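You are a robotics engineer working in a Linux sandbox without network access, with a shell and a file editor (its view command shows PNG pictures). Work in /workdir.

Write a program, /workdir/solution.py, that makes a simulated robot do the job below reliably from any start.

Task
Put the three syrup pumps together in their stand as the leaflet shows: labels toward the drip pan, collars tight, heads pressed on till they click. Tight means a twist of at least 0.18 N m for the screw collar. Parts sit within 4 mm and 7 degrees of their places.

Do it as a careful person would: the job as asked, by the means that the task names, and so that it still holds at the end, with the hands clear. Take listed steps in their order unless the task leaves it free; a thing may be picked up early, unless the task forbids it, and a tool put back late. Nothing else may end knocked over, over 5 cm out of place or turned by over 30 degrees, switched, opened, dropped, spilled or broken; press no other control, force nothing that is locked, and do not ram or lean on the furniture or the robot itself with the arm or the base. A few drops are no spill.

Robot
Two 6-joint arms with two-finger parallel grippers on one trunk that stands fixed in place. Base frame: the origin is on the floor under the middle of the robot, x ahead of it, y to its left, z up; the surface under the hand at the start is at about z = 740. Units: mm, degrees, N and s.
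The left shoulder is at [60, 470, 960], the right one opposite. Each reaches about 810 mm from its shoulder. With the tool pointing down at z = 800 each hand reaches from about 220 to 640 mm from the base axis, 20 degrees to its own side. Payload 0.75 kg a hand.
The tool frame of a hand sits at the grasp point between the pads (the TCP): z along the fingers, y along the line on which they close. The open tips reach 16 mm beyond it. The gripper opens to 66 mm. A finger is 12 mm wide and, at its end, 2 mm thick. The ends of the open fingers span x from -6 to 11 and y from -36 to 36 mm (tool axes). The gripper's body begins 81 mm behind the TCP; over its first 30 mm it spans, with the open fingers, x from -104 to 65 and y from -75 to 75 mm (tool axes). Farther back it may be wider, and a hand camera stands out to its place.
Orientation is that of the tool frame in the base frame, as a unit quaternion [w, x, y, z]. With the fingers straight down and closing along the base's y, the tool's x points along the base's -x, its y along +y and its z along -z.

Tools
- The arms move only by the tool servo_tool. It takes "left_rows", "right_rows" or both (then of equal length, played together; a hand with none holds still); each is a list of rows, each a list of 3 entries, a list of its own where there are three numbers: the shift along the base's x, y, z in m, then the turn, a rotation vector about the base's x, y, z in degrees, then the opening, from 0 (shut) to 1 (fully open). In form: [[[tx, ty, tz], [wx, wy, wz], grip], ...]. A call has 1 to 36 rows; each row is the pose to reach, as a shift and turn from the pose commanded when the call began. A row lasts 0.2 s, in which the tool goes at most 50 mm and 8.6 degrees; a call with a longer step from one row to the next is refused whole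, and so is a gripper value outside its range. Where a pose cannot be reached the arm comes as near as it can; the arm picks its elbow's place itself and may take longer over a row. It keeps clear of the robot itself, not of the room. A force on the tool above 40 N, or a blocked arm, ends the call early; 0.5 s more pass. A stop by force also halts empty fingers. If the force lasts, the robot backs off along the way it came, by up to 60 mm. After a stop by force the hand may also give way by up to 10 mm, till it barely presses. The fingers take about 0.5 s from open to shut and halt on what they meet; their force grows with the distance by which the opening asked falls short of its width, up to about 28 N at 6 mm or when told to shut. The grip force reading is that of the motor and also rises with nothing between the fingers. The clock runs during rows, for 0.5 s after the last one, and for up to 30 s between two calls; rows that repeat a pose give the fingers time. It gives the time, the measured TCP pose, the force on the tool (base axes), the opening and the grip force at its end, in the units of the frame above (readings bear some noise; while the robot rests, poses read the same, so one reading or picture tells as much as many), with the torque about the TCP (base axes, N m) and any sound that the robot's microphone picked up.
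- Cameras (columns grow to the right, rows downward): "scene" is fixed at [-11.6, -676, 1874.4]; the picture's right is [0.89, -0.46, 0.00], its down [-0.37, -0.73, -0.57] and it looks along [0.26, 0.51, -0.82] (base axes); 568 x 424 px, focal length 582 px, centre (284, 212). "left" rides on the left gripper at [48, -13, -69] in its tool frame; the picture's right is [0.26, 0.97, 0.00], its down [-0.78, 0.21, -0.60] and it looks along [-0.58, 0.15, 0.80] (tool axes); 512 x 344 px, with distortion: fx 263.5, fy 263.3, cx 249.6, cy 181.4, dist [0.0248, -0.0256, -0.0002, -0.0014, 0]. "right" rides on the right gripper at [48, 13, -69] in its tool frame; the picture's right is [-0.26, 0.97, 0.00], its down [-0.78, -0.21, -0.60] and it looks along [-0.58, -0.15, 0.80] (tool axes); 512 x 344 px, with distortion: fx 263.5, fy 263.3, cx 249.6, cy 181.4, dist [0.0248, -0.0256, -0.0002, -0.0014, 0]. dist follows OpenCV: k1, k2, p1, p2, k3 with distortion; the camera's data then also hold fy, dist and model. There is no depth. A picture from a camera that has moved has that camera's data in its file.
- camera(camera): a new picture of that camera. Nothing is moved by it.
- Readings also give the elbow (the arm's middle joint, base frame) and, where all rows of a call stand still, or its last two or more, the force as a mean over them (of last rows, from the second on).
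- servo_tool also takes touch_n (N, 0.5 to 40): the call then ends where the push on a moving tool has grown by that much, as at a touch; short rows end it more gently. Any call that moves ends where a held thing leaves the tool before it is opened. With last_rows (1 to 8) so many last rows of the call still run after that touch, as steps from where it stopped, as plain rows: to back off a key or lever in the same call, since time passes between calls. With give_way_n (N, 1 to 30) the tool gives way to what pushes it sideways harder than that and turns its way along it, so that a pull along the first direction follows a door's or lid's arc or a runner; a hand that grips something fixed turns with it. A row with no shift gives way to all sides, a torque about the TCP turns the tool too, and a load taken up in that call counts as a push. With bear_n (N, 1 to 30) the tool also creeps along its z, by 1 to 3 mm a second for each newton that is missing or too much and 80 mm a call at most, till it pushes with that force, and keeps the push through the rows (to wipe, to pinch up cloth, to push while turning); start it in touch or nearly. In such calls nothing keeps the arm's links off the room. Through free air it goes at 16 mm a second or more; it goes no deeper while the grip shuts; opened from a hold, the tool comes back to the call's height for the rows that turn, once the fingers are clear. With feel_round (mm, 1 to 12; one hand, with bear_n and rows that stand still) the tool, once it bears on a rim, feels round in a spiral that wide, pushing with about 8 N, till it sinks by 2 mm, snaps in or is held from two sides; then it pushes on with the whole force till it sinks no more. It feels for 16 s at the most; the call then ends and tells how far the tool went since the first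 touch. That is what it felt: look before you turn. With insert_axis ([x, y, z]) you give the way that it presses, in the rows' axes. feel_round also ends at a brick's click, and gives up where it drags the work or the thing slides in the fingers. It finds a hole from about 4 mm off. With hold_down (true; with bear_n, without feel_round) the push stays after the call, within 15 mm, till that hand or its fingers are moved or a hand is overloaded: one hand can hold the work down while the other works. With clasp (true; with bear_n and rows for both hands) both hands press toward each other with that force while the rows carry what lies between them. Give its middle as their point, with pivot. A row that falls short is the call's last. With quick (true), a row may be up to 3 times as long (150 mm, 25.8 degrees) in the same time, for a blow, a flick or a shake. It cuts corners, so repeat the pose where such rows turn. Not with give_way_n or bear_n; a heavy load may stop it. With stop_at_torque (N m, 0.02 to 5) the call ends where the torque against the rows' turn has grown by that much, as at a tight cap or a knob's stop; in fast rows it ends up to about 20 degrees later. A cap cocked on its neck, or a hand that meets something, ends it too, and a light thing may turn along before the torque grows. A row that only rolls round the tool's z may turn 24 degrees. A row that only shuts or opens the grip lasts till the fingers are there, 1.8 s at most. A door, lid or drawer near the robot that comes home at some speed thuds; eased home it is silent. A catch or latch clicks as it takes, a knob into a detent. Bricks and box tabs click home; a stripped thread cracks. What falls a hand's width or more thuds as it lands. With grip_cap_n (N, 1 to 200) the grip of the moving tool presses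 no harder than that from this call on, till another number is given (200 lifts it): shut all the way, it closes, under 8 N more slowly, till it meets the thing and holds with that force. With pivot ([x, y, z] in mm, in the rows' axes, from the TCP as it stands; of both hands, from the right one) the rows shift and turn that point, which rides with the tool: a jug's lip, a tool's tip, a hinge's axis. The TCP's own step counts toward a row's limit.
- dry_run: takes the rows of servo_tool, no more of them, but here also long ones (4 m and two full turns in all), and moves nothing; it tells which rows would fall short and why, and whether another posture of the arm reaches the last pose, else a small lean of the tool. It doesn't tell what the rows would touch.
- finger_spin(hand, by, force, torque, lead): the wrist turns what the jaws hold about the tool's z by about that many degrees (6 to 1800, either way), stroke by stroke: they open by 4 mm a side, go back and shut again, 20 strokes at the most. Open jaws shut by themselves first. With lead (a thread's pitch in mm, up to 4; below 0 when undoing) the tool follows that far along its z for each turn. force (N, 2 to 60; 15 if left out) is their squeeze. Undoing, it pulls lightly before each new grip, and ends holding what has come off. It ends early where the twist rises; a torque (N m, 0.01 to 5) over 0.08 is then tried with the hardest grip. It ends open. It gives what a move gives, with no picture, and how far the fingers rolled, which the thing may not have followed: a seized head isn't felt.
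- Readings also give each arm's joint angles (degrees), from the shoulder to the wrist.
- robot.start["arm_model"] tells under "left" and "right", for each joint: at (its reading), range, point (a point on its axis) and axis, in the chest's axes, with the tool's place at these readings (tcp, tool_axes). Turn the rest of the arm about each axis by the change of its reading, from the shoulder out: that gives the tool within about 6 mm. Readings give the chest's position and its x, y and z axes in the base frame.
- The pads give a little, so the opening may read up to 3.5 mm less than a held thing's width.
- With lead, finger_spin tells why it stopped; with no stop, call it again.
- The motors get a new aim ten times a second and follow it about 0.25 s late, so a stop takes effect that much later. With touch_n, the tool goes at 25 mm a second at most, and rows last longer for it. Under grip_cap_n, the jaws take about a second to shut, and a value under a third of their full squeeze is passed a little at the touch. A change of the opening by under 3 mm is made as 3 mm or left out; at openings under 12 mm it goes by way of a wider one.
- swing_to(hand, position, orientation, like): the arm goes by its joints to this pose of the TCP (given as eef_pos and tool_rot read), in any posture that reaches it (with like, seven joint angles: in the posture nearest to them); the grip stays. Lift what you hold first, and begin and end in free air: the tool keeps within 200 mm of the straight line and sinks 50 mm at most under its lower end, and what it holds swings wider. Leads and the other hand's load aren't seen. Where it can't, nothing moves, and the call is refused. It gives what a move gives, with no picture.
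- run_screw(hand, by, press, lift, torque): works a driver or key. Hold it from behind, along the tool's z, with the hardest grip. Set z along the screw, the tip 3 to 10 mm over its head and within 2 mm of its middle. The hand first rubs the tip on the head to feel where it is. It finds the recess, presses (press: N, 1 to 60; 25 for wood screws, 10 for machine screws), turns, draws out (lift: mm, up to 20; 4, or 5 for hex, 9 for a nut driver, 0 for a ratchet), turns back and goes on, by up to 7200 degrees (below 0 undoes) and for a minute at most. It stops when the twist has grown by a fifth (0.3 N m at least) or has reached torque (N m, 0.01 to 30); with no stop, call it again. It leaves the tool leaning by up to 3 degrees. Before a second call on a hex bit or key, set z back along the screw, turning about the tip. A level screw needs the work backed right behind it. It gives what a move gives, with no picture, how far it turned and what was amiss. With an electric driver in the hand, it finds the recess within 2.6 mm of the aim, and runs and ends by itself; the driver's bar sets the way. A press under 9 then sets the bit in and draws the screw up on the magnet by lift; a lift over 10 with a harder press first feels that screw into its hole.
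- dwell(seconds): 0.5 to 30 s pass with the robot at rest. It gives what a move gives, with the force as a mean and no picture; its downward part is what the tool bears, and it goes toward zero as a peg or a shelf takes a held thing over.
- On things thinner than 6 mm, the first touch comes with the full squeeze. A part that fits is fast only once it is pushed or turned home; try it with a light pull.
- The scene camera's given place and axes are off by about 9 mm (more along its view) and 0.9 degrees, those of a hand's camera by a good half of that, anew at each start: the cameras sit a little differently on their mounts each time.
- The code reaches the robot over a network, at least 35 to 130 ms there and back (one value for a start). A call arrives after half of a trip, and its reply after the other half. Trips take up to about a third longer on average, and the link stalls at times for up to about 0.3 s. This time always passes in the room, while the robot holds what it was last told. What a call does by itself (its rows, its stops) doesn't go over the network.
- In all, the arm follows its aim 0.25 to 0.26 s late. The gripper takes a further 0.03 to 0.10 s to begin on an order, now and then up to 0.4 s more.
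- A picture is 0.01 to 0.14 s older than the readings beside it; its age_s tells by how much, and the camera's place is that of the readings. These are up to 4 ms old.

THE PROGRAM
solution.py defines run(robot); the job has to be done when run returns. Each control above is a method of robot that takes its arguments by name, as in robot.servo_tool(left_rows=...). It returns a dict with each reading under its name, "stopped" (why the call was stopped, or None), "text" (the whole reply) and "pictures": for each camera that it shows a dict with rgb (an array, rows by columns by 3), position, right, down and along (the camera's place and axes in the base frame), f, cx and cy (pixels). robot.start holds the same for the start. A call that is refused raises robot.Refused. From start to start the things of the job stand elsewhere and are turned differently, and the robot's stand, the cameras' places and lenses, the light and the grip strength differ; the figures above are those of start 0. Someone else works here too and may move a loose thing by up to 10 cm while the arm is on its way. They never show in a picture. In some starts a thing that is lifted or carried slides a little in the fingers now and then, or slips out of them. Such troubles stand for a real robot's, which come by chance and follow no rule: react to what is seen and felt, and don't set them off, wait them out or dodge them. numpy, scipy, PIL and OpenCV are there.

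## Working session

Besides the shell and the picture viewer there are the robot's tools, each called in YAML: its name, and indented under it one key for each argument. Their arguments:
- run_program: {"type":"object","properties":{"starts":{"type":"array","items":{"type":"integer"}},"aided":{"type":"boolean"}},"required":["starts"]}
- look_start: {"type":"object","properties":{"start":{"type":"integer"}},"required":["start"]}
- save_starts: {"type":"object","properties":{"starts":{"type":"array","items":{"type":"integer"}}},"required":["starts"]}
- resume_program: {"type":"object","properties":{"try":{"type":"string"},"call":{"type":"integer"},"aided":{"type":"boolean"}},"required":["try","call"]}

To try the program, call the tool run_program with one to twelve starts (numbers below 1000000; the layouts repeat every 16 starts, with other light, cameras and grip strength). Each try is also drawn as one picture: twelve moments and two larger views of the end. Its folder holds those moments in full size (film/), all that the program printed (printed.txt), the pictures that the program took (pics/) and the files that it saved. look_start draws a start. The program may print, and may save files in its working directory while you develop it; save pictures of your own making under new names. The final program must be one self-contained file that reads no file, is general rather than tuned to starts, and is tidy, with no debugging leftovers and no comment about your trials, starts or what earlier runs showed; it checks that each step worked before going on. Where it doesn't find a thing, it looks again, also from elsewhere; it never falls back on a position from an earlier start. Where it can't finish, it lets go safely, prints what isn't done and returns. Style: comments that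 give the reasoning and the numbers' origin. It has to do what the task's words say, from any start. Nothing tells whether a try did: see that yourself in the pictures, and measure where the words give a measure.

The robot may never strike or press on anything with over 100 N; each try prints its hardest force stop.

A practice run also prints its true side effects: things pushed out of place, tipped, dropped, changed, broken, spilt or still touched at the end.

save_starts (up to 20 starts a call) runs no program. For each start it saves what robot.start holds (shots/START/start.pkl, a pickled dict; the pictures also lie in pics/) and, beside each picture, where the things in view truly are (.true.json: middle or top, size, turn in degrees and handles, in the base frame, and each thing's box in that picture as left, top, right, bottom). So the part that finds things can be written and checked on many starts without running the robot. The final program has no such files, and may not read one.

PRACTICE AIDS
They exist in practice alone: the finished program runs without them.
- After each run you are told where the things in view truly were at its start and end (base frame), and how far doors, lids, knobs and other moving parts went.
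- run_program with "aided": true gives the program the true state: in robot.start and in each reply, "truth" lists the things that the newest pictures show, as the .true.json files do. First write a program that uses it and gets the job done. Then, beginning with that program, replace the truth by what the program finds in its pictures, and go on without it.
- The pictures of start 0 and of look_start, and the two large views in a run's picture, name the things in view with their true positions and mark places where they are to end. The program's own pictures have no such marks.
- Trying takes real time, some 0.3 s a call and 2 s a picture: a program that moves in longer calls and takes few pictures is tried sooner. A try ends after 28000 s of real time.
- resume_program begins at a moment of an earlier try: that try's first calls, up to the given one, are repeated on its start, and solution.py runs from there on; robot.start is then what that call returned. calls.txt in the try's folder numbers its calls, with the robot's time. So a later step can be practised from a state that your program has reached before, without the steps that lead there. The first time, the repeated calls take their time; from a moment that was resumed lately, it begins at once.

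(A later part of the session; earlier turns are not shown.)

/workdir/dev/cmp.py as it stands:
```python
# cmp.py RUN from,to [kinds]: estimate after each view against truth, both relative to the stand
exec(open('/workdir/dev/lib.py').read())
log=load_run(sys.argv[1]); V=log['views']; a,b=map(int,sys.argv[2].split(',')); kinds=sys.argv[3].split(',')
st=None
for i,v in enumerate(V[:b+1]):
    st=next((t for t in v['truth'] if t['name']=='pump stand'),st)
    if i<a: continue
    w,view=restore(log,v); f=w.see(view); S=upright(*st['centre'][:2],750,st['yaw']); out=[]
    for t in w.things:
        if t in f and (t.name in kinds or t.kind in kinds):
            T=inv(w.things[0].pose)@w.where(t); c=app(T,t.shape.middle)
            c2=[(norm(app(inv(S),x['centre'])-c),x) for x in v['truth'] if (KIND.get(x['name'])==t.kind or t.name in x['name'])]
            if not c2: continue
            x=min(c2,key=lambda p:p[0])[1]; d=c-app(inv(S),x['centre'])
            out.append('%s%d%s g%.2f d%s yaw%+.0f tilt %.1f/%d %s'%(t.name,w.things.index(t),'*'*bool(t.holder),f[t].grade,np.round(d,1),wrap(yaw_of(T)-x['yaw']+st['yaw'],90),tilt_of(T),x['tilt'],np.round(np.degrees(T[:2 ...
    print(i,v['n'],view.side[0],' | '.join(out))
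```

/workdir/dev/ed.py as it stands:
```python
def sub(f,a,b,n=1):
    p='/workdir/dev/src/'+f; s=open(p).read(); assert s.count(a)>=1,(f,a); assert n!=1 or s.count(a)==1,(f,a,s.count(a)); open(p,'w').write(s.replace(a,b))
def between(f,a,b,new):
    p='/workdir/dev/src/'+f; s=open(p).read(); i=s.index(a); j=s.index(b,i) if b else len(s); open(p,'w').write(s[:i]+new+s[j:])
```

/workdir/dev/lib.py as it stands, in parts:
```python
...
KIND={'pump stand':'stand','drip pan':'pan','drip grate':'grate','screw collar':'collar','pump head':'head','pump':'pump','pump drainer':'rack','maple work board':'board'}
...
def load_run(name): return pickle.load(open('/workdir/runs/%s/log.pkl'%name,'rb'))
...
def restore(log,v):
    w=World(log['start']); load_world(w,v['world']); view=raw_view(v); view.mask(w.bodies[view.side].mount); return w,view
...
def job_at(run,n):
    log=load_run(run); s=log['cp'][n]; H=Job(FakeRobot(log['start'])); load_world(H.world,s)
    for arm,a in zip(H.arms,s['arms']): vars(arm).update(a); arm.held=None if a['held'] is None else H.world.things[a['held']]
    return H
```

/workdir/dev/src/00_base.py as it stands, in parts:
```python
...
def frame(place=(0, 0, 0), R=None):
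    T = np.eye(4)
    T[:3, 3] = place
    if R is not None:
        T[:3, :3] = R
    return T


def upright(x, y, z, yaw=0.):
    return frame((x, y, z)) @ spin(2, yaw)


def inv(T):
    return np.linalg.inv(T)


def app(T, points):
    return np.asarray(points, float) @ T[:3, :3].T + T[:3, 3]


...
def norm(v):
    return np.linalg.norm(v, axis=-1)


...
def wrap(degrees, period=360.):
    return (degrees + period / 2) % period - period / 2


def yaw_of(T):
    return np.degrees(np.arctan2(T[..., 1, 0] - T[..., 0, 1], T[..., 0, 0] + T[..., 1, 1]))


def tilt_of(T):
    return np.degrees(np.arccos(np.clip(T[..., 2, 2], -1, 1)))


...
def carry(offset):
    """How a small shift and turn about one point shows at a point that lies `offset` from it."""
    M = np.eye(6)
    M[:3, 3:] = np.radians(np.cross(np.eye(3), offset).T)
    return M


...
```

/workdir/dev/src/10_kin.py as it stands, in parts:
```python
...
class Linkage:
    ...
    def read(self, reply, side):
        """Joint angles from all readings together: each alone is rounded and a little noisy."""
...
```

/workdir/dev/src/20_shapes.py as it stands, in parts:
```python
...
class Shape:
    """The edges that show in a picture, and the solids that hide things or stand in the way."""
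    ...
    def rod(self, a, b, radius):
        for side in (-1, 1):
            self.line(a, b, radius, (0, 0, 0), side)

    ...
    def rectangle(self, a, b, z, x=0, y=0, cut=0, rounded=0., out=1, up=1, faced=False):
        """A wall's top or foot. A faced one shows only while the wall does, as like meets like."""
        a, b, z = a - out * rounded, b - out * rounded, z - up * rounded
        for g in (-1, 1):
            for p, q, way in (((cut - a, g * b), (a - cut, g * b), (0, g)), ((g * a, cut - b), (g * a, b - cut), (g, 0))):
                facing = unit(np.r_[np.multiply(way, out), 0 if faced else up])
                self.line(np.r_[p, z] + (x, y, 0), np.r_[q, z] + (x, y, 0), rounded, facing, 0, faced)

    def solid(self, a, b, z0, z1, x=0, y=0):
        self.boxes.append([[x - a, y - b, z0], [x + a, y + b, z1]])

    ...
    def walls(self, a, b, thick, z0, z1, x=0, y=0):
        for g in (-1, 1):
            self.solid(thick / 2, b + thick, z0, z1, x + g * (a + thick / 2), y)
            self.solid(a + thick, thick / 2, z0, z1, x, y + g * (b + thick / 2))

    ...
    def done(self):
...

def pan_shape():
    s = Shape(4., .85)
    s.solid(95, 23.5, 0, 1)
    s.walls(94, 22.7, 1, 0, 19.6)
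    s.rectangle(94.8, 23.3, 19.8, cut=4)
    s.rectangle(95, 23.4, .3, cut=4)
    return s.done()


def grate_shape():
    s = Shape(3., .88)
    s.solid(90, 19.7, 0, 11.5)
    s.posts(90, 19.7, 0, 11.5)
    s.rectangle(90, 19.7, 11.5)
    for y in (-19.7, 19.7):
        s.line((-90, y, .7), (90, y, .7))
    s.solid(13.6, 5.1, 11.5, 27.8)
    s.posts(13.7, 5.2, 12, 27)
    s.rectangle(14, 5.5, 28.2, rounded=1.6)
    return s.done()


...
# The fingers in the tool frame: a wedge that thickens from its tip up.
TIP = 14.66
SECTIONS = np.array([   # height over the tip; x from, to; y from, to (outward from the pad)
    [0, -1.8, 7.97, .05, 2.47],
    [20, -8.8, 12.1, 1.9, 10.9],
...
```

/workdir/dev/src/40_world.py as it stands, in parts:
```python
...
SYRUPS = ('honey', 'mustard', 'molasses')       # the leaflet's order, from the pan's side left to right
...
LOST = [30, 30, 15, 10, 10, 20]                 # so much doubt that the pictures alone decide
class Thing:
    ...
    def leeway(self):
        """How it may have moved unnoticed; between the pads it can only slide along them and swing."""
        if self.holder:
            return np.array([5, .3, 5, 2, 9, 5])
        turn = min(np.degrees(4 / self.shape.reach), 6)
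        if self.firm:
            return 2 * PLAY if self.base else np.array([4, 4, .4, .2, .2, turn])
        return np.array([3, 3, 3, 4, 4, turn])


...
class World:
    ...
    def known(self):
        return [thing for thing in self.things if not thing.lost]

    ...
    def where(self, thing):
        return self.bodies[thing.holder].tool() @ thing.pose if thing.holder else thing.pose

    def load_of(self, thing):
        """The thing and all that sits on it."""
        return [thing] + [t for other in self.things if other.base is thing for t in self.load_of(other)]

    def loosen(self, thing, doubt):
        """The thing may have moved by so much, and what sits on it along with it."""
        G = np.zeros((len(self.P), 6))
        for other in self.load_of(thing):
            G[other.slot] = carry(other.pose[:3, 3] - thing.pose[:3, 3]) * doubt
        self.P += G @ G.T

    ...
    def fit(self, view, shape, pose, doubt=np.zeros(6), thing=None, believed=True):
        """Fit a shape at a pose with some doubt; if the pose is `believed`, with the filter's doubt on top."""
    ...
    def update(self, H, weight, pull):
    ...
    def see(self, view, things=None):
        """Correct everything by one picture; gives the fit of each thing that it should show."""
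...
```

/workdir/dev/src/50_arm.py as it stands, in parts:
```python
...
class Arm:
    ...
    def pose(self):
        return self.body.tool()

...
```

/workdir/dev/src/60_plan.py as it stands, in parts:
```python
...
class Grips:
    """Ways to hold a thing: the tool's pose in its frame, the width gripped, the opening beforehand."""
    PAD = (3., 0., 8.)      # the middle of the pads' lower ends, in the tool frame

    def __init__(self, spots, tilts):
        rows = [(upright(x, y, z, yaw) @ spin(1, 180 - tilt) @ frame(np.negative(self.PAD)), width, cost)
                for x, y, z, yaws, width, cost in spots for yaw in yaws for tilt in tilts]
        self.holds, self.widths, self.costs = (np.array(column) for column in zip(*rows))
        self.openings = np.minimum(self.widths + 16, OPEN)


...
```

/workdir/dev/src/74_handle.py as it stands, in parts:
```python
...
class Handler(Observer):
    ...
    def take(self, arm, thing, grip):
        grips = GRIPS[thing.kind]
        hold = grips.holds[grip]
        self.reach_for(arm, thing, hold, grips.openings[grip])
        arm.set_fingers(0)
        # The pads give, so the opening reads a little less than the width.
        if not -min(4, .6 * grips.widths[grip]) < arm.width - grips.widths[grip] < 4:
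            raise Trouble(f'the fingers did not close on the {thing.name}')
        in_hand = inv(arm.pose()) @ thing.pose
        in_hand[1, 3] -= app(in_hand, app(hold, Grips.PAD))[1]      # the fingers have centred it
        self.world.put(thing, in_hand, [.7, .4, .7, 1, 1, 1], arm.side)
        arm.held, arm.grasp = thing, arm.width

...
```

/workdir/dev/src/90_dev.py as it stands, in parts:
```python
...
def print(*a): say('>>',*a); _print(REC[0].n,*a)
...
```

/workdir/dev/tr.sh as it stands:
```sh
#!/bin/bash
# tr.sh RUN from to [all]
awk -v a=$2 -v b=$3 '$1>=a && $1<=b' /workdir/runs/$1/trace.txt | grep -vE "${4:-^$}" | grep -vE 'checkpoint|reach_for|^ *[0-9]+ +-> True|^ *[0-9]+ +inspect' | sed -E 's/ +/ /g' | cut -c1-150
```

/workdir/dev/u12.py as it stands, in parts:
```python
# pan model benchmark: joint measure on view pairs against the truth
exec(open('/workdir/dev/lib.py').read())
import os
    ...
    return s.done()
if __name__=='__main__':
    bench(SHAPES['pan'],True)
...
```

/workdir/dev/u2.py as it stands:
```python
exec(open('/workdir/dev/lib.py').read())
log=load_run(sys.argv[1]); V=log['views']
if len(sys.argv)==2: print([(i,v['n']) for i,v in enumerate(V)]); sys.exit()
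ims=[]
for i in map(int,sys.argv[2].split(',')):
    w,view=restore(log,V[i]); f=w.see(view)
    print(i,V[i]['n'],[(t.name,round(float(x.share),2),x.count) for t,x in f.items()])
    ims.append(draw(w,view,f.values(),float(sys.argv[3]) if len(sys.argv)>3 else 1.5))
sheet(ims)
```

```bash
cd /workdir/dev; ./tr.sh 028_start0 125 205 'height' | head -40; python cmp.py 028_start0 43,62 molasses; grep -n "see" ../runs/028_start0/trace.txt | awk '$2>=554 && $2<=563' 
```

```text
 125 see 37 l 
 125 measure mustard6 [1.03] True [-0.1 0.1 1.6 0. -0.1 -1.2] 
 125 find_label mustard6
 125 sits mustard6 [0.16 1.59 0.1 1.17] True [18.11 -3.5 -6.55 0. ]
 125 -> mustard6
 125 fit [molasses7] stand0 [<78 30 8 y0 t0>]
 125 find_label molasses7
 127 see 38 l mola7:1.13
 127 plan molasses7 -> [0.07 left 184 0]
 127 take left molasses7 184
 129 see 39 l pan3:0.69 mola7:0.83
 131 see 40 l pan3:1.02 mola7:0.72
 133 settle <340 468 835 y59 t178> -> True
 137 see 41 l pan3:0.81 mola7*:0.88
 137 insert left stand0 <78 30 8 y0 t0>
 139 see 42 l stan0:0.90 must6:1.17 mola7*:0.92
 141 see 43 l stan0:0.91 must6:1.17 mola7*:0.86
 142 settle <286 67 876 y-5 t178> -> True
 145 settle <286 67 876 y-5 t178> -> True
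 148 see 44 l stan0:0.92 must6:1.17 mola7*:0.82
 149 settle <285 68 876 y124 t179> -> True
 152 settle <287 68 876 y124 t179> -> True
 155 see 45 l stan0:0.84 must6:1.17 mola7*:0.71
 156 settle <285 67 877 y-156 t178> -> True
 158 settle <285 69 877 y-156 t178> -> True
 161 see 46 l stan0:0.88 must6:1.17 mola7*:0.73
 162 settle <283 67 878 y-109 t178> -> True
 167 settle <286 70 878 y-109 t178> -> True
 171 see 47 l stan0:0.85 must6:1.17 mola7*:0.71
 175 settle <283 71 878 y-96 t177> -> True
 179 settle <286 68 878 y-96 t177> -> True
 180 >> trying again: the molasses does not go in
 180 withdraw
 186 see 48 r head16:0.96
 188 see 49 r mola7*:0.12? head16:1.03
 188 measure stand0 [0.93 0.91] True [ 0.2 -1.2 -0.2 -0.2 -0.1 0.1] firm
 188 insert left stand0 <78 30 8 y0 t0>
 191 see 50 l stan0:0.81 must6:1.17 mola7*:0.64?
 193 see 51 l stan0:0.81 must6:1.17 mola7*:0.60?
 199 settle <284 70 878 y-95 t177> -> False
43 141 l molasses7* g0.87 d[-2.4  2.6 -0.5] yaw+2 tilt 0.2/4 [ 0.1 -0.2]
44 148 l molasses7* g0.82 d[-2.7  3.9 -1.1] yaw-1 tilt 1.6/6 [-0.6  1.5]
45 155 l molasses7* g0.68 d[-4.5  5.6 -3.5] yaw-8 tilt 1.0/8 [-0.7  0.8]
46 161 l molasses7* g0.73 d[-4.3  6.  -3.6] yaw-7 tilt 1.1/8 [-0.8  0.7]
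47 171 l molasses7* g0.71 d[-4.9  7.5 -4.1] yaw-8 tilt 1.2/9 [-0.4  1.1]
48 186 r 
49 188 r molasses7* g0.20 d[-11.   -3.   -2.9] yaw-8 tilt 2.7/11 [-2.5  1.1]
50 191 l molasses7* g0.64 d[-6.1  7.4  2.6] yaw-7 tilt 0.4/6 [-0.2 -0.4]
51 193 l molasses7* g0.60 d[-5.4  7.5  2.3] yaw-7 tilt 0.4/7 [0.1 0.4]
52 206 l molasses7* g0.62 d[-11.8  16.4   1.6] yaw-8 tilt 0.5/15 [-0.3  0.3]
53 217 l molasses7* g0.60 d[-11.9  20.8  -1.1] yaw-9 tilt 0.7/23 [-0.4  0.6]
54 224 l molasses7* g0.51 d[-13.4  21.6  -2.7] yaw-9 tilt 0.7/25 [-0.1  0.6]
55 234 l molasses7* g0.58 d[-12.4  21.6  -3.2] yaw-9 tilt 0.5/26 [-0.1  0.5]
56 249 r 
57 251 r molasses7* g0.30 d[-26.6  -2.3  -4.3] yaw-10 tilt 2.7/28 [-2.5  1.1]
58 254 l molasses7* g0.48 d[-22.5  -2.1  -3.5] yaw-9 tilt 0.3/25 [0.3 0. ]
59 261 l molasses7 g0.21 d[-40.8 -17.7   2.7] yaw-43 tilt 1.9/0 [1.9 0.1]
60 263 l molasses7 g0.22 d[-40.8 -17.7   2.7] yaw-43 tilt 1.9/0 [1.9 0.1]
61 265 l molasses7 g0.19 d[-41.  -17.8   2.5] yaw-43 tilt 1.9/0 [1.9 0.1]
62 267 l 
382: 558     see 124 l grat4*:0.95
383: 560     see 125 l grat4*:1.05 head10:1.01
385: 562     see 126 l grat4*:1.00
389: 562  seek stand0
```

```bash
cd /workdir/dev; python u2.py 028_start0 39,40,43,46 1.6
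```

```text
39 129 [('pan', 0.59, 35), ('grate', 0.86, 102), ('molasses', 0.71, 186), ('board', 0.46, 22)]
40 131 [('pan', 0.87, 17), ('grate', 0.99, 34), ('molasses', 0.61, 167), ('board', 0.13, 22)]
43 141 [('stand', 0.85, 227), ('rack', 0.76, 150), ('pump', 0.96, 28), ('pump', 0.6, 50), ('mustard', 1.0, 21), ('molasses', 0.74, 122), ('head', 0.99, 108), ('collar', 0.85, 116)]
46 161 [('stand', 0.82, 233), ('rack', 0.73, 164), ('pump', 0.91, 21), ('pump', 0.98, 41), ('pump', 0.88, 60), ('mustard', 1.0, 18), ('molasses', 0.62, 115), ('head', 0.99, 109), ('collar', 0.92, 15), ('collar', 0.8, 116), ('board', 0.73, 15)]
```

View /workdir/dev/v.png

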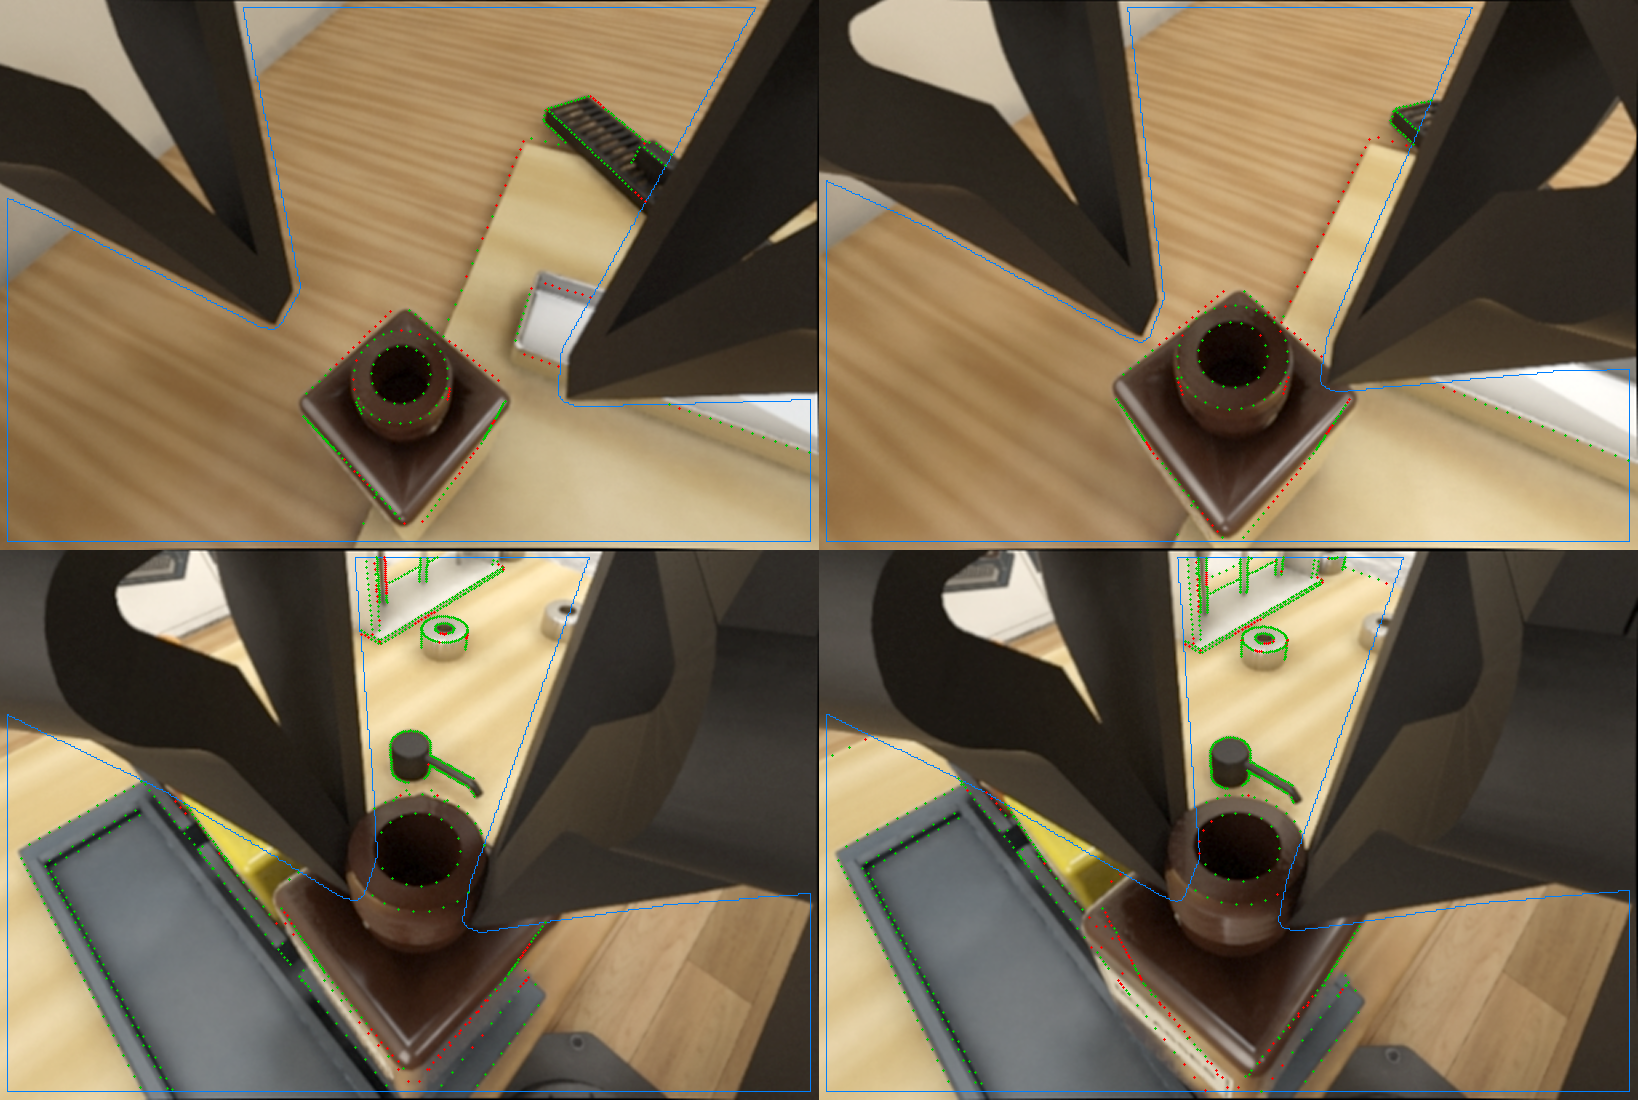

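```bash
cd /workdir/dev; ls *.py | tr '\n' ' '; head -3 u*.py | cut -c1-160 | grep -E '^(==>|#)' | tr '\n' ' '; cat > cp.py <<'E'
# cp.py RUN k: estimates at the k-th checkpoint against the truth
exec(open('/workdir/dev/lib.py').read())
def report(w,truth):
    out=[]
    for t in w.things:
        if t.lost: out.append('%s LOST'%t.name); continue
        if t.kind=='pump': continue
        c=app(t.pose,t.shape.middle if t.kind!='head' else (0,-20,11))
        c2=[(norm(x['centre']-c),x) for x in truth if (KIND.get(x['name'])==t.kind or t.name in x['name'])]
        if not c2: continue
        x=min(c2,key=lambda p:p[0])[1]; d=c-x['centre']
        out.append('%s%s(%.0f %.0f %.0f|%.0f/%d)'%(t.name[:4],'' if t.firm else '~',*d,tilt_of(t.pose),x['tilt']))
    return ' '.join(out)
if __name__=='__main__':
  for r in sys.argv[2:]:
    log=load_run(r); n=sorted(log['cp'])[int(sys.argv[1])]; H=job_at(r,n)
    th={}
    for v in log['views']:
        if v['n']<=n:
            for t in v['truth']: th[t['name'],tuple(t['centre'])]=t
    print(r,n,report(H.world,list(th.values())))
E
python cp.py 0 028_start0 028_start1 028_start6 028_start7;  python cp.py 2 028_start0 028_start1; ./tr.sh 028_start0 0 75 | head -50
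```

```text
a_fric.py a_fric2.py a_fric3.py base.py cmp.py ed.py eng.py lib.py mont.py show.py t1.py t10.py t2.py t3.py t4.py t5.py t6.py t7.py t8.py t9.py u1.py u10.py u11.py u12.py u13.py u2.py u3.py u4.py u5.py u6.py u7.py u8.py u9.py v1.py v2.py v3.py v4.py v5.py v6.py x1.py x2.py x3.py x4.py x5.py x_fric.py x_n.py xc.py zoom.py ==> u1.py <== ==> u10.py <== ==> u11.py <== # cross-section voting for the pan, from views where it truly stands flat ==> u12.py <== # pan model benchmark: joint measure on view pairs against the truth ==> u13.py <== ==> u2.py <== ==> u3.py <== ==> u4.py <== # crops of one kind, with and without fit ==> u5.py <== # cache: views with fits ==> u6.py <== ==> u7.py <== ==> u8.py <== ==> u9.py <== 028_start0 52 stan(-2 9 0|0/0) boar~(-3 8 -0|0/0) rack(3 9 1|0/0) pan~(-8 6 -10|4/0) grat(-7 12 -1|0/0) hone(-6 7 1|0/0) must(-5 7 1|0/0) mola~(-10 9 -2|1/0) coll(4 9 -0|0/0) head(1 9 -0|0/0) coll(5 10 -0|0/0) head(1 9 0|0/0) coll(2 8 -0|0/0) head(0 7 -0|0/0)
028_start1 57 stan(-1 4 0|0/0) boar~(-1 4 -0|0/0) rack(2 4 1|0/0) pan(-3 3 -1|0/0) grat(-4 5 -0|0/0) hone(-3 3 1|0/0) must(-2 3 1|0/0) mola(-4 3 0|0/0) coll(1 4 -1|2/0) head(1 3 0|0/0) coll(2 3 -0|0/0) head(1 3 -0|0/0) coll(-6 11 -0|0/0) head(0 4 0|0/0)
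028_start6 55 stan(-0 3 0|0/0) boar~(-0 3 -0|0/0) rack(1 4 1|0/0) pan(-3 3 -1|0/0) grat(-2 3 0|0/0) hone(-3 2 1|0/0) must(-2 1 1|0/0) mola~(-1 3 -0|1/0) coll(1 3 -0|1/0) head(0 3 0|0/0) coll(2 3 -1|2/0) head(0 4 0|0/0) coll(2 5 -0|0/0) head(1 2 0|0/0)
028_start7 100 stan(1 -2 0|0/0) boar~(0 -2 -0|0/0) rack(0 -2 0|0/0) pan~(0 4 -7|3/0) grat(-0 -4 -0|0/0) hone~(-1 -3 2|1/0) must(0 -2 2|0/0) mola(-0 -4 0|0/0) coll(1 -3 -0|0/0) head(-0 -3 -0|0/0) coll(-0 -4 -0|0/0) head(1 -2 -0|0/0) coll(-0 -2 -0|1/0) head~(1 -3 -2|2/0)
028_start0 97 stan(-2 7 0|0/0) boar~(-2 7 -0|0/0) rack(3 9 1|0/0) pan~(-7 6 -11|4/0) grat(-6 11 -2|0/0) hone(-1 9 1|0/0) must(-5 7 1|0/0) mola~(-9 9 -3|1/0) coll(4 8 -0|0/0) head(1 9 -0|0/0) coll(5 10 -0|0/0) head(1 8 -0|0/0) coll(2 7 -0|0/0) head(0 7 0|0/0)
028_start1 274 stan(-1 2 -0|0/0) boar~(-1 3 -0|0/0) rack(1 3 1|0/0) pan(-3 3 -1|0/0) grat(-3 4 -0|0/0) hone(-2 3 1|0/0) must(-2 3 1|0/0) mola(-1 2 1|0/0) coll(1 2 -0|2/0) head(1 3 -0|0/0) coll(2 2 -0|0/0) head(1 3 -0|0/0) coll(1 2 -1|0/0) head(0 3 0|0/0)
 52 find board 1.00<428 74 749 y0 t0> 0.96<428 84 751 y0 t0> 0.93<427 67 750 y0 t0> 0.83<429 -5 750 y1 t0> 0.79<428 59 749 y1 t1>
 52 discover [6] [20] [[200 -500] [740 680]] [740.00 750.00]
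 52 find rack 1.04<522 -188 751 y90 t0> 1.04<522 -188 751 y90 t0> 0.63<552 54 731 y89 t2> 0.62<551 31 730 y88 t6> 0.61<550 37 731 y89 t2>
 52 find pan 1.00<419 344 736 y91 t4> 0.98<422 346 748 y90 t1> 0.74<391 117 742 y179 t4> 0.74<551 56 734 y87 t13> 0.67<645 -45 746 y90 t16>
 52 find grate 0.94<552 397 744 y49 t1> 0.91<552 396 745 y49 t0> 0.62<302 63 745 y88 t5>
 52 find honey 0.98<292 339 748 y26 t1> 0.98<289 342 746 y116 t0> 0.95<292 340 748 y26 t1> 0.94<294 337 749 y26 t0> 0.49<250 315 770 y110 t93>
 52 find mustard 0.97<316 246 750 y88 t0> 0.97<317 245 750 y178 t0> 0.97<316 246 750 y178 t0> 0.57<311 259 744 y5 t1> 0.52<303 312 769 y-3 t83>
 52 find molasses 0.96<335 473 745 y159 t1> 0.96<334 474 744 y159 t1> 0.58<290 491 765 y65 t88> 0.55<221 182 767 y5 t92> 0.55<304 484 772 y65 t88>
 52 discover [6] [20] [[200 -500] [740 680]] [740.00 750.00]
 52 find collar 1.11<514 -302 744 y89 t1> 1.11<514 -302 745 y79 t1> 1.08<451 -135 746 y74 t1> 1.07<451 -135 745 y68 t1> 1.07<451 -134 746 y109 t0>
 52 find head 1.00<509 -35 746 y49 t0> 1.00<509 -35 746 y49 t0> 0.99<380 -25 749 y-83 t1> 0.99<380 -25 749 y-83 t0> 0.90<510 -35 764 y-10 t176>
 52 best_slide -> [[-60. 15. 0.] []]
 52 slide [-60. 15. 0.]
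 52 take left stand0 35
 55 see 20 l stan0:1.03
 57 see 21 l stan0:0.97
 60 settle <418 80 783 y40 t179> -> True
 63 let_go left
 68 see 22 l must6:1.07
 70 see 23 l 
 70 measure stand0 [0.96] True [-0.6 0.5 0.2 0. 0.2 0.4] firm
 70 best_slide -> [[0. 0. 0.] []]
 70 hemmed_in -> []
 70 fit [honey5] stand0 [<-78 30 8 y0 t0>]
 70 find_label honey5
 70 plan honey5 -> [0.61 left 231 0]
 70 take left honey5 231
 72 see 24 l pan3:0.55? hone5:1.06
 74 see 25 l pan3:0.42? hone5:1.04 must6:1.00
```

```bash
cd /workdir/dev; python - <<'E'
exec(open('ed.py').read())
between('20_shapes.py','def pan_shape','def grate_shape','''def pan_shape():
    s = Shape(4., .88)
    s.solid(95, 24, 0, 1.5)
    s.walls(93.2, 22.2, 1.6, 0, 19.3)
    for g in (-1, 1):       # its rim is a bead
        s.rod((-90, g * 23, 19.6), (90, g * 23, 19.6), 1.25)
        s.rod((g * 94, -19, 19.6), (g * 94, 19, 19.6), 1.25)
    s.rectangle(95, 24, 0, cut=4, rounded=1.5, up=-1)
    s.rectangle(93, 22, 4.5, cut=4, out=-1, faced=True)
    return s.done()


''')
sub('40_world.py','''        G = np.zeros((len(self.P), 6))
        for other in self.load_of(thing):
            G[other.slot] = carry(other.pose[:3, 3] - thing.pose[:3, 3]) * doubt''','''        G, pivot = np.zeros((len(self.P), 6)), PAD if thing.holder else thing.pose[:3, 3]
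        for other in self.load_of(thing):
            G[other.slot] = carry(other.pose[:3, 3] - pivot) * doubt''')
sub('40_world.py','return np.array([5, .3, 5, 2, 9, 5])','return np.array([2.5, .3, 3, 2, 9, 5])')
sub('20_shapes.py','TIP = 14.66\n','TIP = 14.66\nPAD = np.array([3., 0., 8.])    # the middle of the pads\' lower ends\n')
sub('60_plan.py','''    PAD = (3., 0., 8.)      # the middle of the pads' lower ends, in the tool frame
''','')
sub('60_plan.py','frame(np.negative(self.PAD))','frame(-PAD)')
sub('74_handle.py','Grips.PAD','PAD')
E
cat > held.py <<'E'
# held.py kinds runs: in-hand fits (narrow and wide) against the truth, relative to the stand
exec(open('/workdir/dev/lib.py').read())
kinds=sys.argv[1].split(',')
for r in sys.argv[2:]:
  log=load_run(r)
  for i,v in enumerate(log['views']):
    h=[k for k,t in enumerate(v['world']['things']) if t['holder']==v['side'] and (t['name'] in kinds or ('bottle' in kinds and t['name'] in SYRUPS))]
    st=next((t for t in v['truth'] if t['name']=='pump stand'),None)
    if not h or not st: continue
    w,view=restore(log,v); t=w.things[h[0]]; f=w.see(view,[x for x in w.known() if x is not t])
    if w.things[0] not in f or not f[w.things[0]].good: continue
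    S=upright(*st['centre'][:2],750,st['yaw']); out=[]
    x=min((x for x in v['truth'] if KIND.get(x['name'])==t.kind or t.name in x['name']),key=lambda x:norm(x['centre']-w.where(t)[:3,3]),default=None)
    if not x: continue
    for wide in (0,1):
        w.loosen(t,wide*t.leeway); fit=w.fit(view,t.shape,w.where(t),thing=t)
        if not fit.count: continue
        w2=pickle.loads(pickle.dumps((w.P,[b.errors for b in w.bodies.values()],[y.pose for y in w.things])))
        w.update(fit.H,fit.weight,fit.pull)
        T=inv(w.things[0].pose)@w.where(t); d=app(T,t.shape.middle if t.kind!='head' else (0,-20,11))-app(inv(S),x['centre'])
        out.append('g%.2f d%s y%+.0f t%.1f'%(fit.grade,np.round(d,1),wrap(yaw_of(T)-x['yaw']+st['yaw'],90),tilt_of(T)))
        w.P=w2[0]
        for b,e in zip(w.bodies.values(),w2[1]): b.errors=e
        for y,p in zip(w.things,w2[2]): y.pose=p
    print(r[-1],i,t.name[:4],'true t%d'%x['tilt'],' || '.join(out))
E
python held.py molasses 028_start0 028_start1
```

```text
0 42 mola true t3 g0.92 d[-2.7  2.8 -1.1] y+3 t1.1 || g0.97 d[-3.2  2.7 -1.3] y+1 t1.3
0 43 mola true t4 g0.86 d[-2.4  2.6 -0.5] y+2 t0.2 || g0.93 d[-2.9  2.4 -0.9] y+1 t0.7
0 44 mola true t6 g0.82 d[-2.7  3.9 -1.1] y-1 t1.6 || g0.94 d[-2.7  3.6 -1.6] y+0 t2.4
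0 45 mola true t8 g0.69 d[-4.5  5.6 -3.4] y-8 t1.0 || g0.80 d[-4.5  8.  -5.6] y-6 t2.0
0 46 mola true t8 g0.73 d[-4.3  6.  -3.6] y-7 t1.1 || g0.81 d[-4.5  8.4 -4.7] y-5 t2.0
0 47 mola true t9 g0.71 d[-4.9  7.5 -4.1] y-8 t1.2 || g0.74 d[-5.4 11.1 -6.2] y-8 t2.0
0 50 mola true t6 g0.63 d[-5.   5.5  2.2] y-7 t2.6 || g0.77 d[-5.2  8.3 -4.9] y-5 t2.4
0 51 mola true t7 g0.60 d[-3.8  5.1  0.6] y-7 t3.1 || g0.77 d[-4.4  8.3 -5.2] y-5 t1.8
0 52 mola true t15 g0.62 d[-10.   13.6  -0.1] y-5 t2.3 || g0.73 d[-10.   15.5 -11.6] y-1 t2.2
0 53 mola true t23 g0.61 d[-9.7 16.9 -3. ] y-7 t4.0 || g0.68 d[-10.3  17.3  -8.5] y-3 t7.5
0 54 mola true t25 g0.50 d[-9.4 15.3 -2.3] y-10 t5.3 || g0.58 d[-10.2  20.1 -12.4] y-3 t3.1
0 55 mola true t26 g0.58 d[-9.8 15.6 -4.7] y-8 t6.2 || g0.70 d[-8.7 17.2 -6. ] y-3 t4.2
0 72 mola true t2 g1.13 d[-0.9  0.9  0.3] y-0 t1.4 || g1.12 d[-0.7  0.9  0.4] y+0 t1.8
0 73 mola true t0 g1.10 d[-0.3  0.9 -0.5] y+0 t0.6 || g1.11 d[-0.5  0.5  0.4] y-1 t0.5
1 29 mola true t2 g0.81 d[ 3.1  1.3 -1.5] y-1 t3.2 || g0.87 d[ 3.   2.  -1.6] y+1 t2.7
1 30 mola true t1 g0.86 d[ 2.7  2.  -2.2] y-0 t1.2 || g0.93 d[ 3.7  0.8 -2.2] y+1 t2.3
1 31 mola true t3 g0.76 d[ 4.2  2.4 -2.1] y-4 t0.1 || g0.96 d[ 9.2  4.7 -4.9] y-1 t5.0
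1 32 mola true t4 g0.79 d[ 4.8  2.6 -2.7] y-4 t0.5 || g0.80 d[ 8.   4.8 -5.4] y-3 t3.1
1 33 mola true t8 g0.92 d[ 8.4  3.3 -6.5] y-0 t0.3 || g0.95 d[ 8.5  3.2 -6.5] y+0 t0.6
1 34 mola true t7 g0.92 d[ 8.2  3.5 -6.9] y-1 t0.5 || g0.93 d[ 8.4  3.6 -7.5] y+0 t0.4
1 35 mola true t12 g0.91 d[ 7.   4.9 -7.2] y+0 t5.2 || g0.89 d[ 4.9  4.2 -6.3] y-2 t7.3
1 37 mola true t8 g0.93 d[ 8.1  3.1 -6.2] y-1 t1.2 || g0.94 d[ 8.   3.1 -5.9] y-1 t1.3
1 38 mola true t8 g0.95 d[ 8.5  3.3 -5.7] y-1 t0.3 || g0.95 d[ 8.5  3.3 -5.5] y-1 t0.1
1 39 mola true t8 g0.84 d[ 8.9  2.9 -6.7] y+0 t0.4 || g0.95 d[ 8.9  3.2 -6.9] y+1 t0.2
1 40 mola true t8 g0.85 d[ 8.2  3.3 -6. ] y-0 t0.1 || g0.90 d[ 8.2  3.  -5.8] y-0 t0.3
1 41 mola true t8 g0.92 d[ 9.4  2.3 -6.6] y-1 t0.3 || g0.94 d[ 9.5  2.3 -7. ] y-1 t0.4
1 42 mola true t8 g0.90 d[ 9.   2.1 -7.7] y-1 t0.4 || g0.90 d[ 9.1  2.1 -7.9] y-0 t0.4
1 43 mola true t13 g0.88 d[ 8.2  2.5 -7.4] y-0 t5.3 || g0.94 d[ 8.1  2.5 -5.9] y-0 t4.9
1 51 mola true t2 g1.07 d[-0.  -0.7  0.9] y-0 t1.9 || g1.09 d[-0.2 -0.9  1.6] y-1 t1.8
1 52 mola true t0 g1.03 d[ 0.4 -0.7  0.4] y-1 t0.1 || g1.04 d[ 0.2 -0.7  0.5] y-1 t0.3
```

```bash
cd /workdir/dev; ./tr.sh 028_start1 55 125 'height|settle' | head -40; python cmp.py 028_start1 22,34 molasses; python u2.py 028_start1 26,27,30,34 1.6
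```

```text
 55 see 20 l 
 57 see 21 l 
 57 measure honey5 [0.97] True [ 2.3 0.3 -0. 0.4 -0.2 1.3] firm
 57 find mustard 1.04<336 208 748 y0 t0> 1.04<336 208 748 y0 t0> 1.03<336 208 748 y90 t0> 0.43<344 176 746 y99 t13> 0.35<289 245 776 y94 t84>
 57 find molasses 1.03<314 377 747 y57 t0> 1.01<314 376 748 y147 t0> 1.01<314 376 748 y147 t0> 0.74<365 572 761 y177 t92> 0.72<418 561 778 y170 t96>
 57 discover [6] [20] [[200 -500] [740 680]] [740.00 750.00]
 57 find collar 1.10<426 -166 744 y-1 t1> 1.09<420 -338 746 y137 t0> 1.08<425 -166 744 y49 t1> 1.08<426 -166 744 y8 t1> 1.08<420 -341 744 y141 t6>
 57 find head 0.99<398 -85 748 y124 t0> 0.99<398 -85 748 y124 t0> 0.99<522 -96 749 y-130 t0> 0.99<522 -96 749 y-130 t0> 0.91<525 -388 737 y-119 t2>
 57 best_slide -> [[-120. -15. 15.] []]
 57 slide [-120. -15. 15.]
 57 take left stand0 36
 59 see 22 l stan0:1.03 grat4:1.05
 61 see 23 l stan0:0.99 grat4:1.02
 66 let_go left
 71 see 24 l 
 73 see 25 l 
 73 measure stand0 [0.98] True [-0.7 1.1 0.2 0. 0. 0.8] firm
 73 best_slide -> [[0. 0. 0.] []]
 73 hemmed_in -> []
 73 fit [molasses7] stand0 [<78 30 8 y0 t0>]
 73 find_label molasses7
 73 plan molasses7 -> [0.75 left 46 0]
 73 take left molasses7 46
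 76 see 26 l pan3:1.11 mola7:0.93
 78 see 27 l pan3:1.13 mola7:0.92
 85 see 28 l pan3:1.13 mola7*:0.74
 85 insert left stand0 <78 30 8 y0 t0>
 88 see 29 l stan0:0.89 mola7*:0.81 head13:1.03
 90 see 30 l stan0:0.95 mola7*:0.85
 96 see 31 l stan0:0.84 mola7*:0.76
 108 see 32 l stan0:0.82 mola7*:0.92 head10:1.03 head13:1.03
 121 see 33 l stan0:0.79 mola7*:0.92
22 59 l 
23 61 l 
24 71 l 
25 73 l 
26 76 l molasses7 g0.93 d[ 2.5 -0.8  0.3] yaw+0 tilt 0.1/0 [ 0.  -0.1]
27 78 l molasses7 g0.93 d[ 2.6 -1.1  0.3] yaw+0 tilt 0.1/0 [-0.  -0.1]
28 85 l molasses7* g0.73 d[ 1.3 -3.6 -1.9] yaw-1 tilt 2.2/0 [1. 2.]
29 88 l molasses7* g0.81 d[ 3.1  1.3 -1.5] yaw-1 tilt 3.2/2 [-2.4  2.1]
30 90 l molasses7* g0.85 d[ 2.7  2.  -2.1] yaw-0 tilt 1.2/1 [-1.  -0.7]
31 96 l molasses7* g0.76 d[ 4.2  2.4 -2.1] yaw-4 tilt 0.1/3 [-0.   0.1]
32 108 l molasses7* g0.79 d[ 4.8  2.6 -2.6] yaw-4 tilt 0.5/4 [-0.2  0.5]
33 121 l molasses7* g0.92 d[ 8.4  3.3 -6.5] yaw-0 tilt 0.3/8 [-0.3  0.2]
34 138 l molasses7* g0.92 d[ 8.2  3.5 -6.9] yaw-1 tilt 0.5/7 [-0.5  0.2]
26 76 [('pan', 0.86, 104), ('molasses', 0.79, 170), ('board', 0.91, 18)]
27 78 [('pan', 0.78, 103), ('molasses', 0.79, 166)]
30 90 [('stand', 0.88, 109), ('molasses', 0.72, 132), ('head', 1.0, 42), ('head', 1.0, 65), ('collar', 0.99, 30), ('collar', 0.93, 117)]
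34 138 [('stand', 0.78, 129), ('molasses', 0.78, 128), ('head', 1.0, 50), ('head', 1.0, 50), ('collar', 0.87, 83), ('collar', 0.86, 77)]
```

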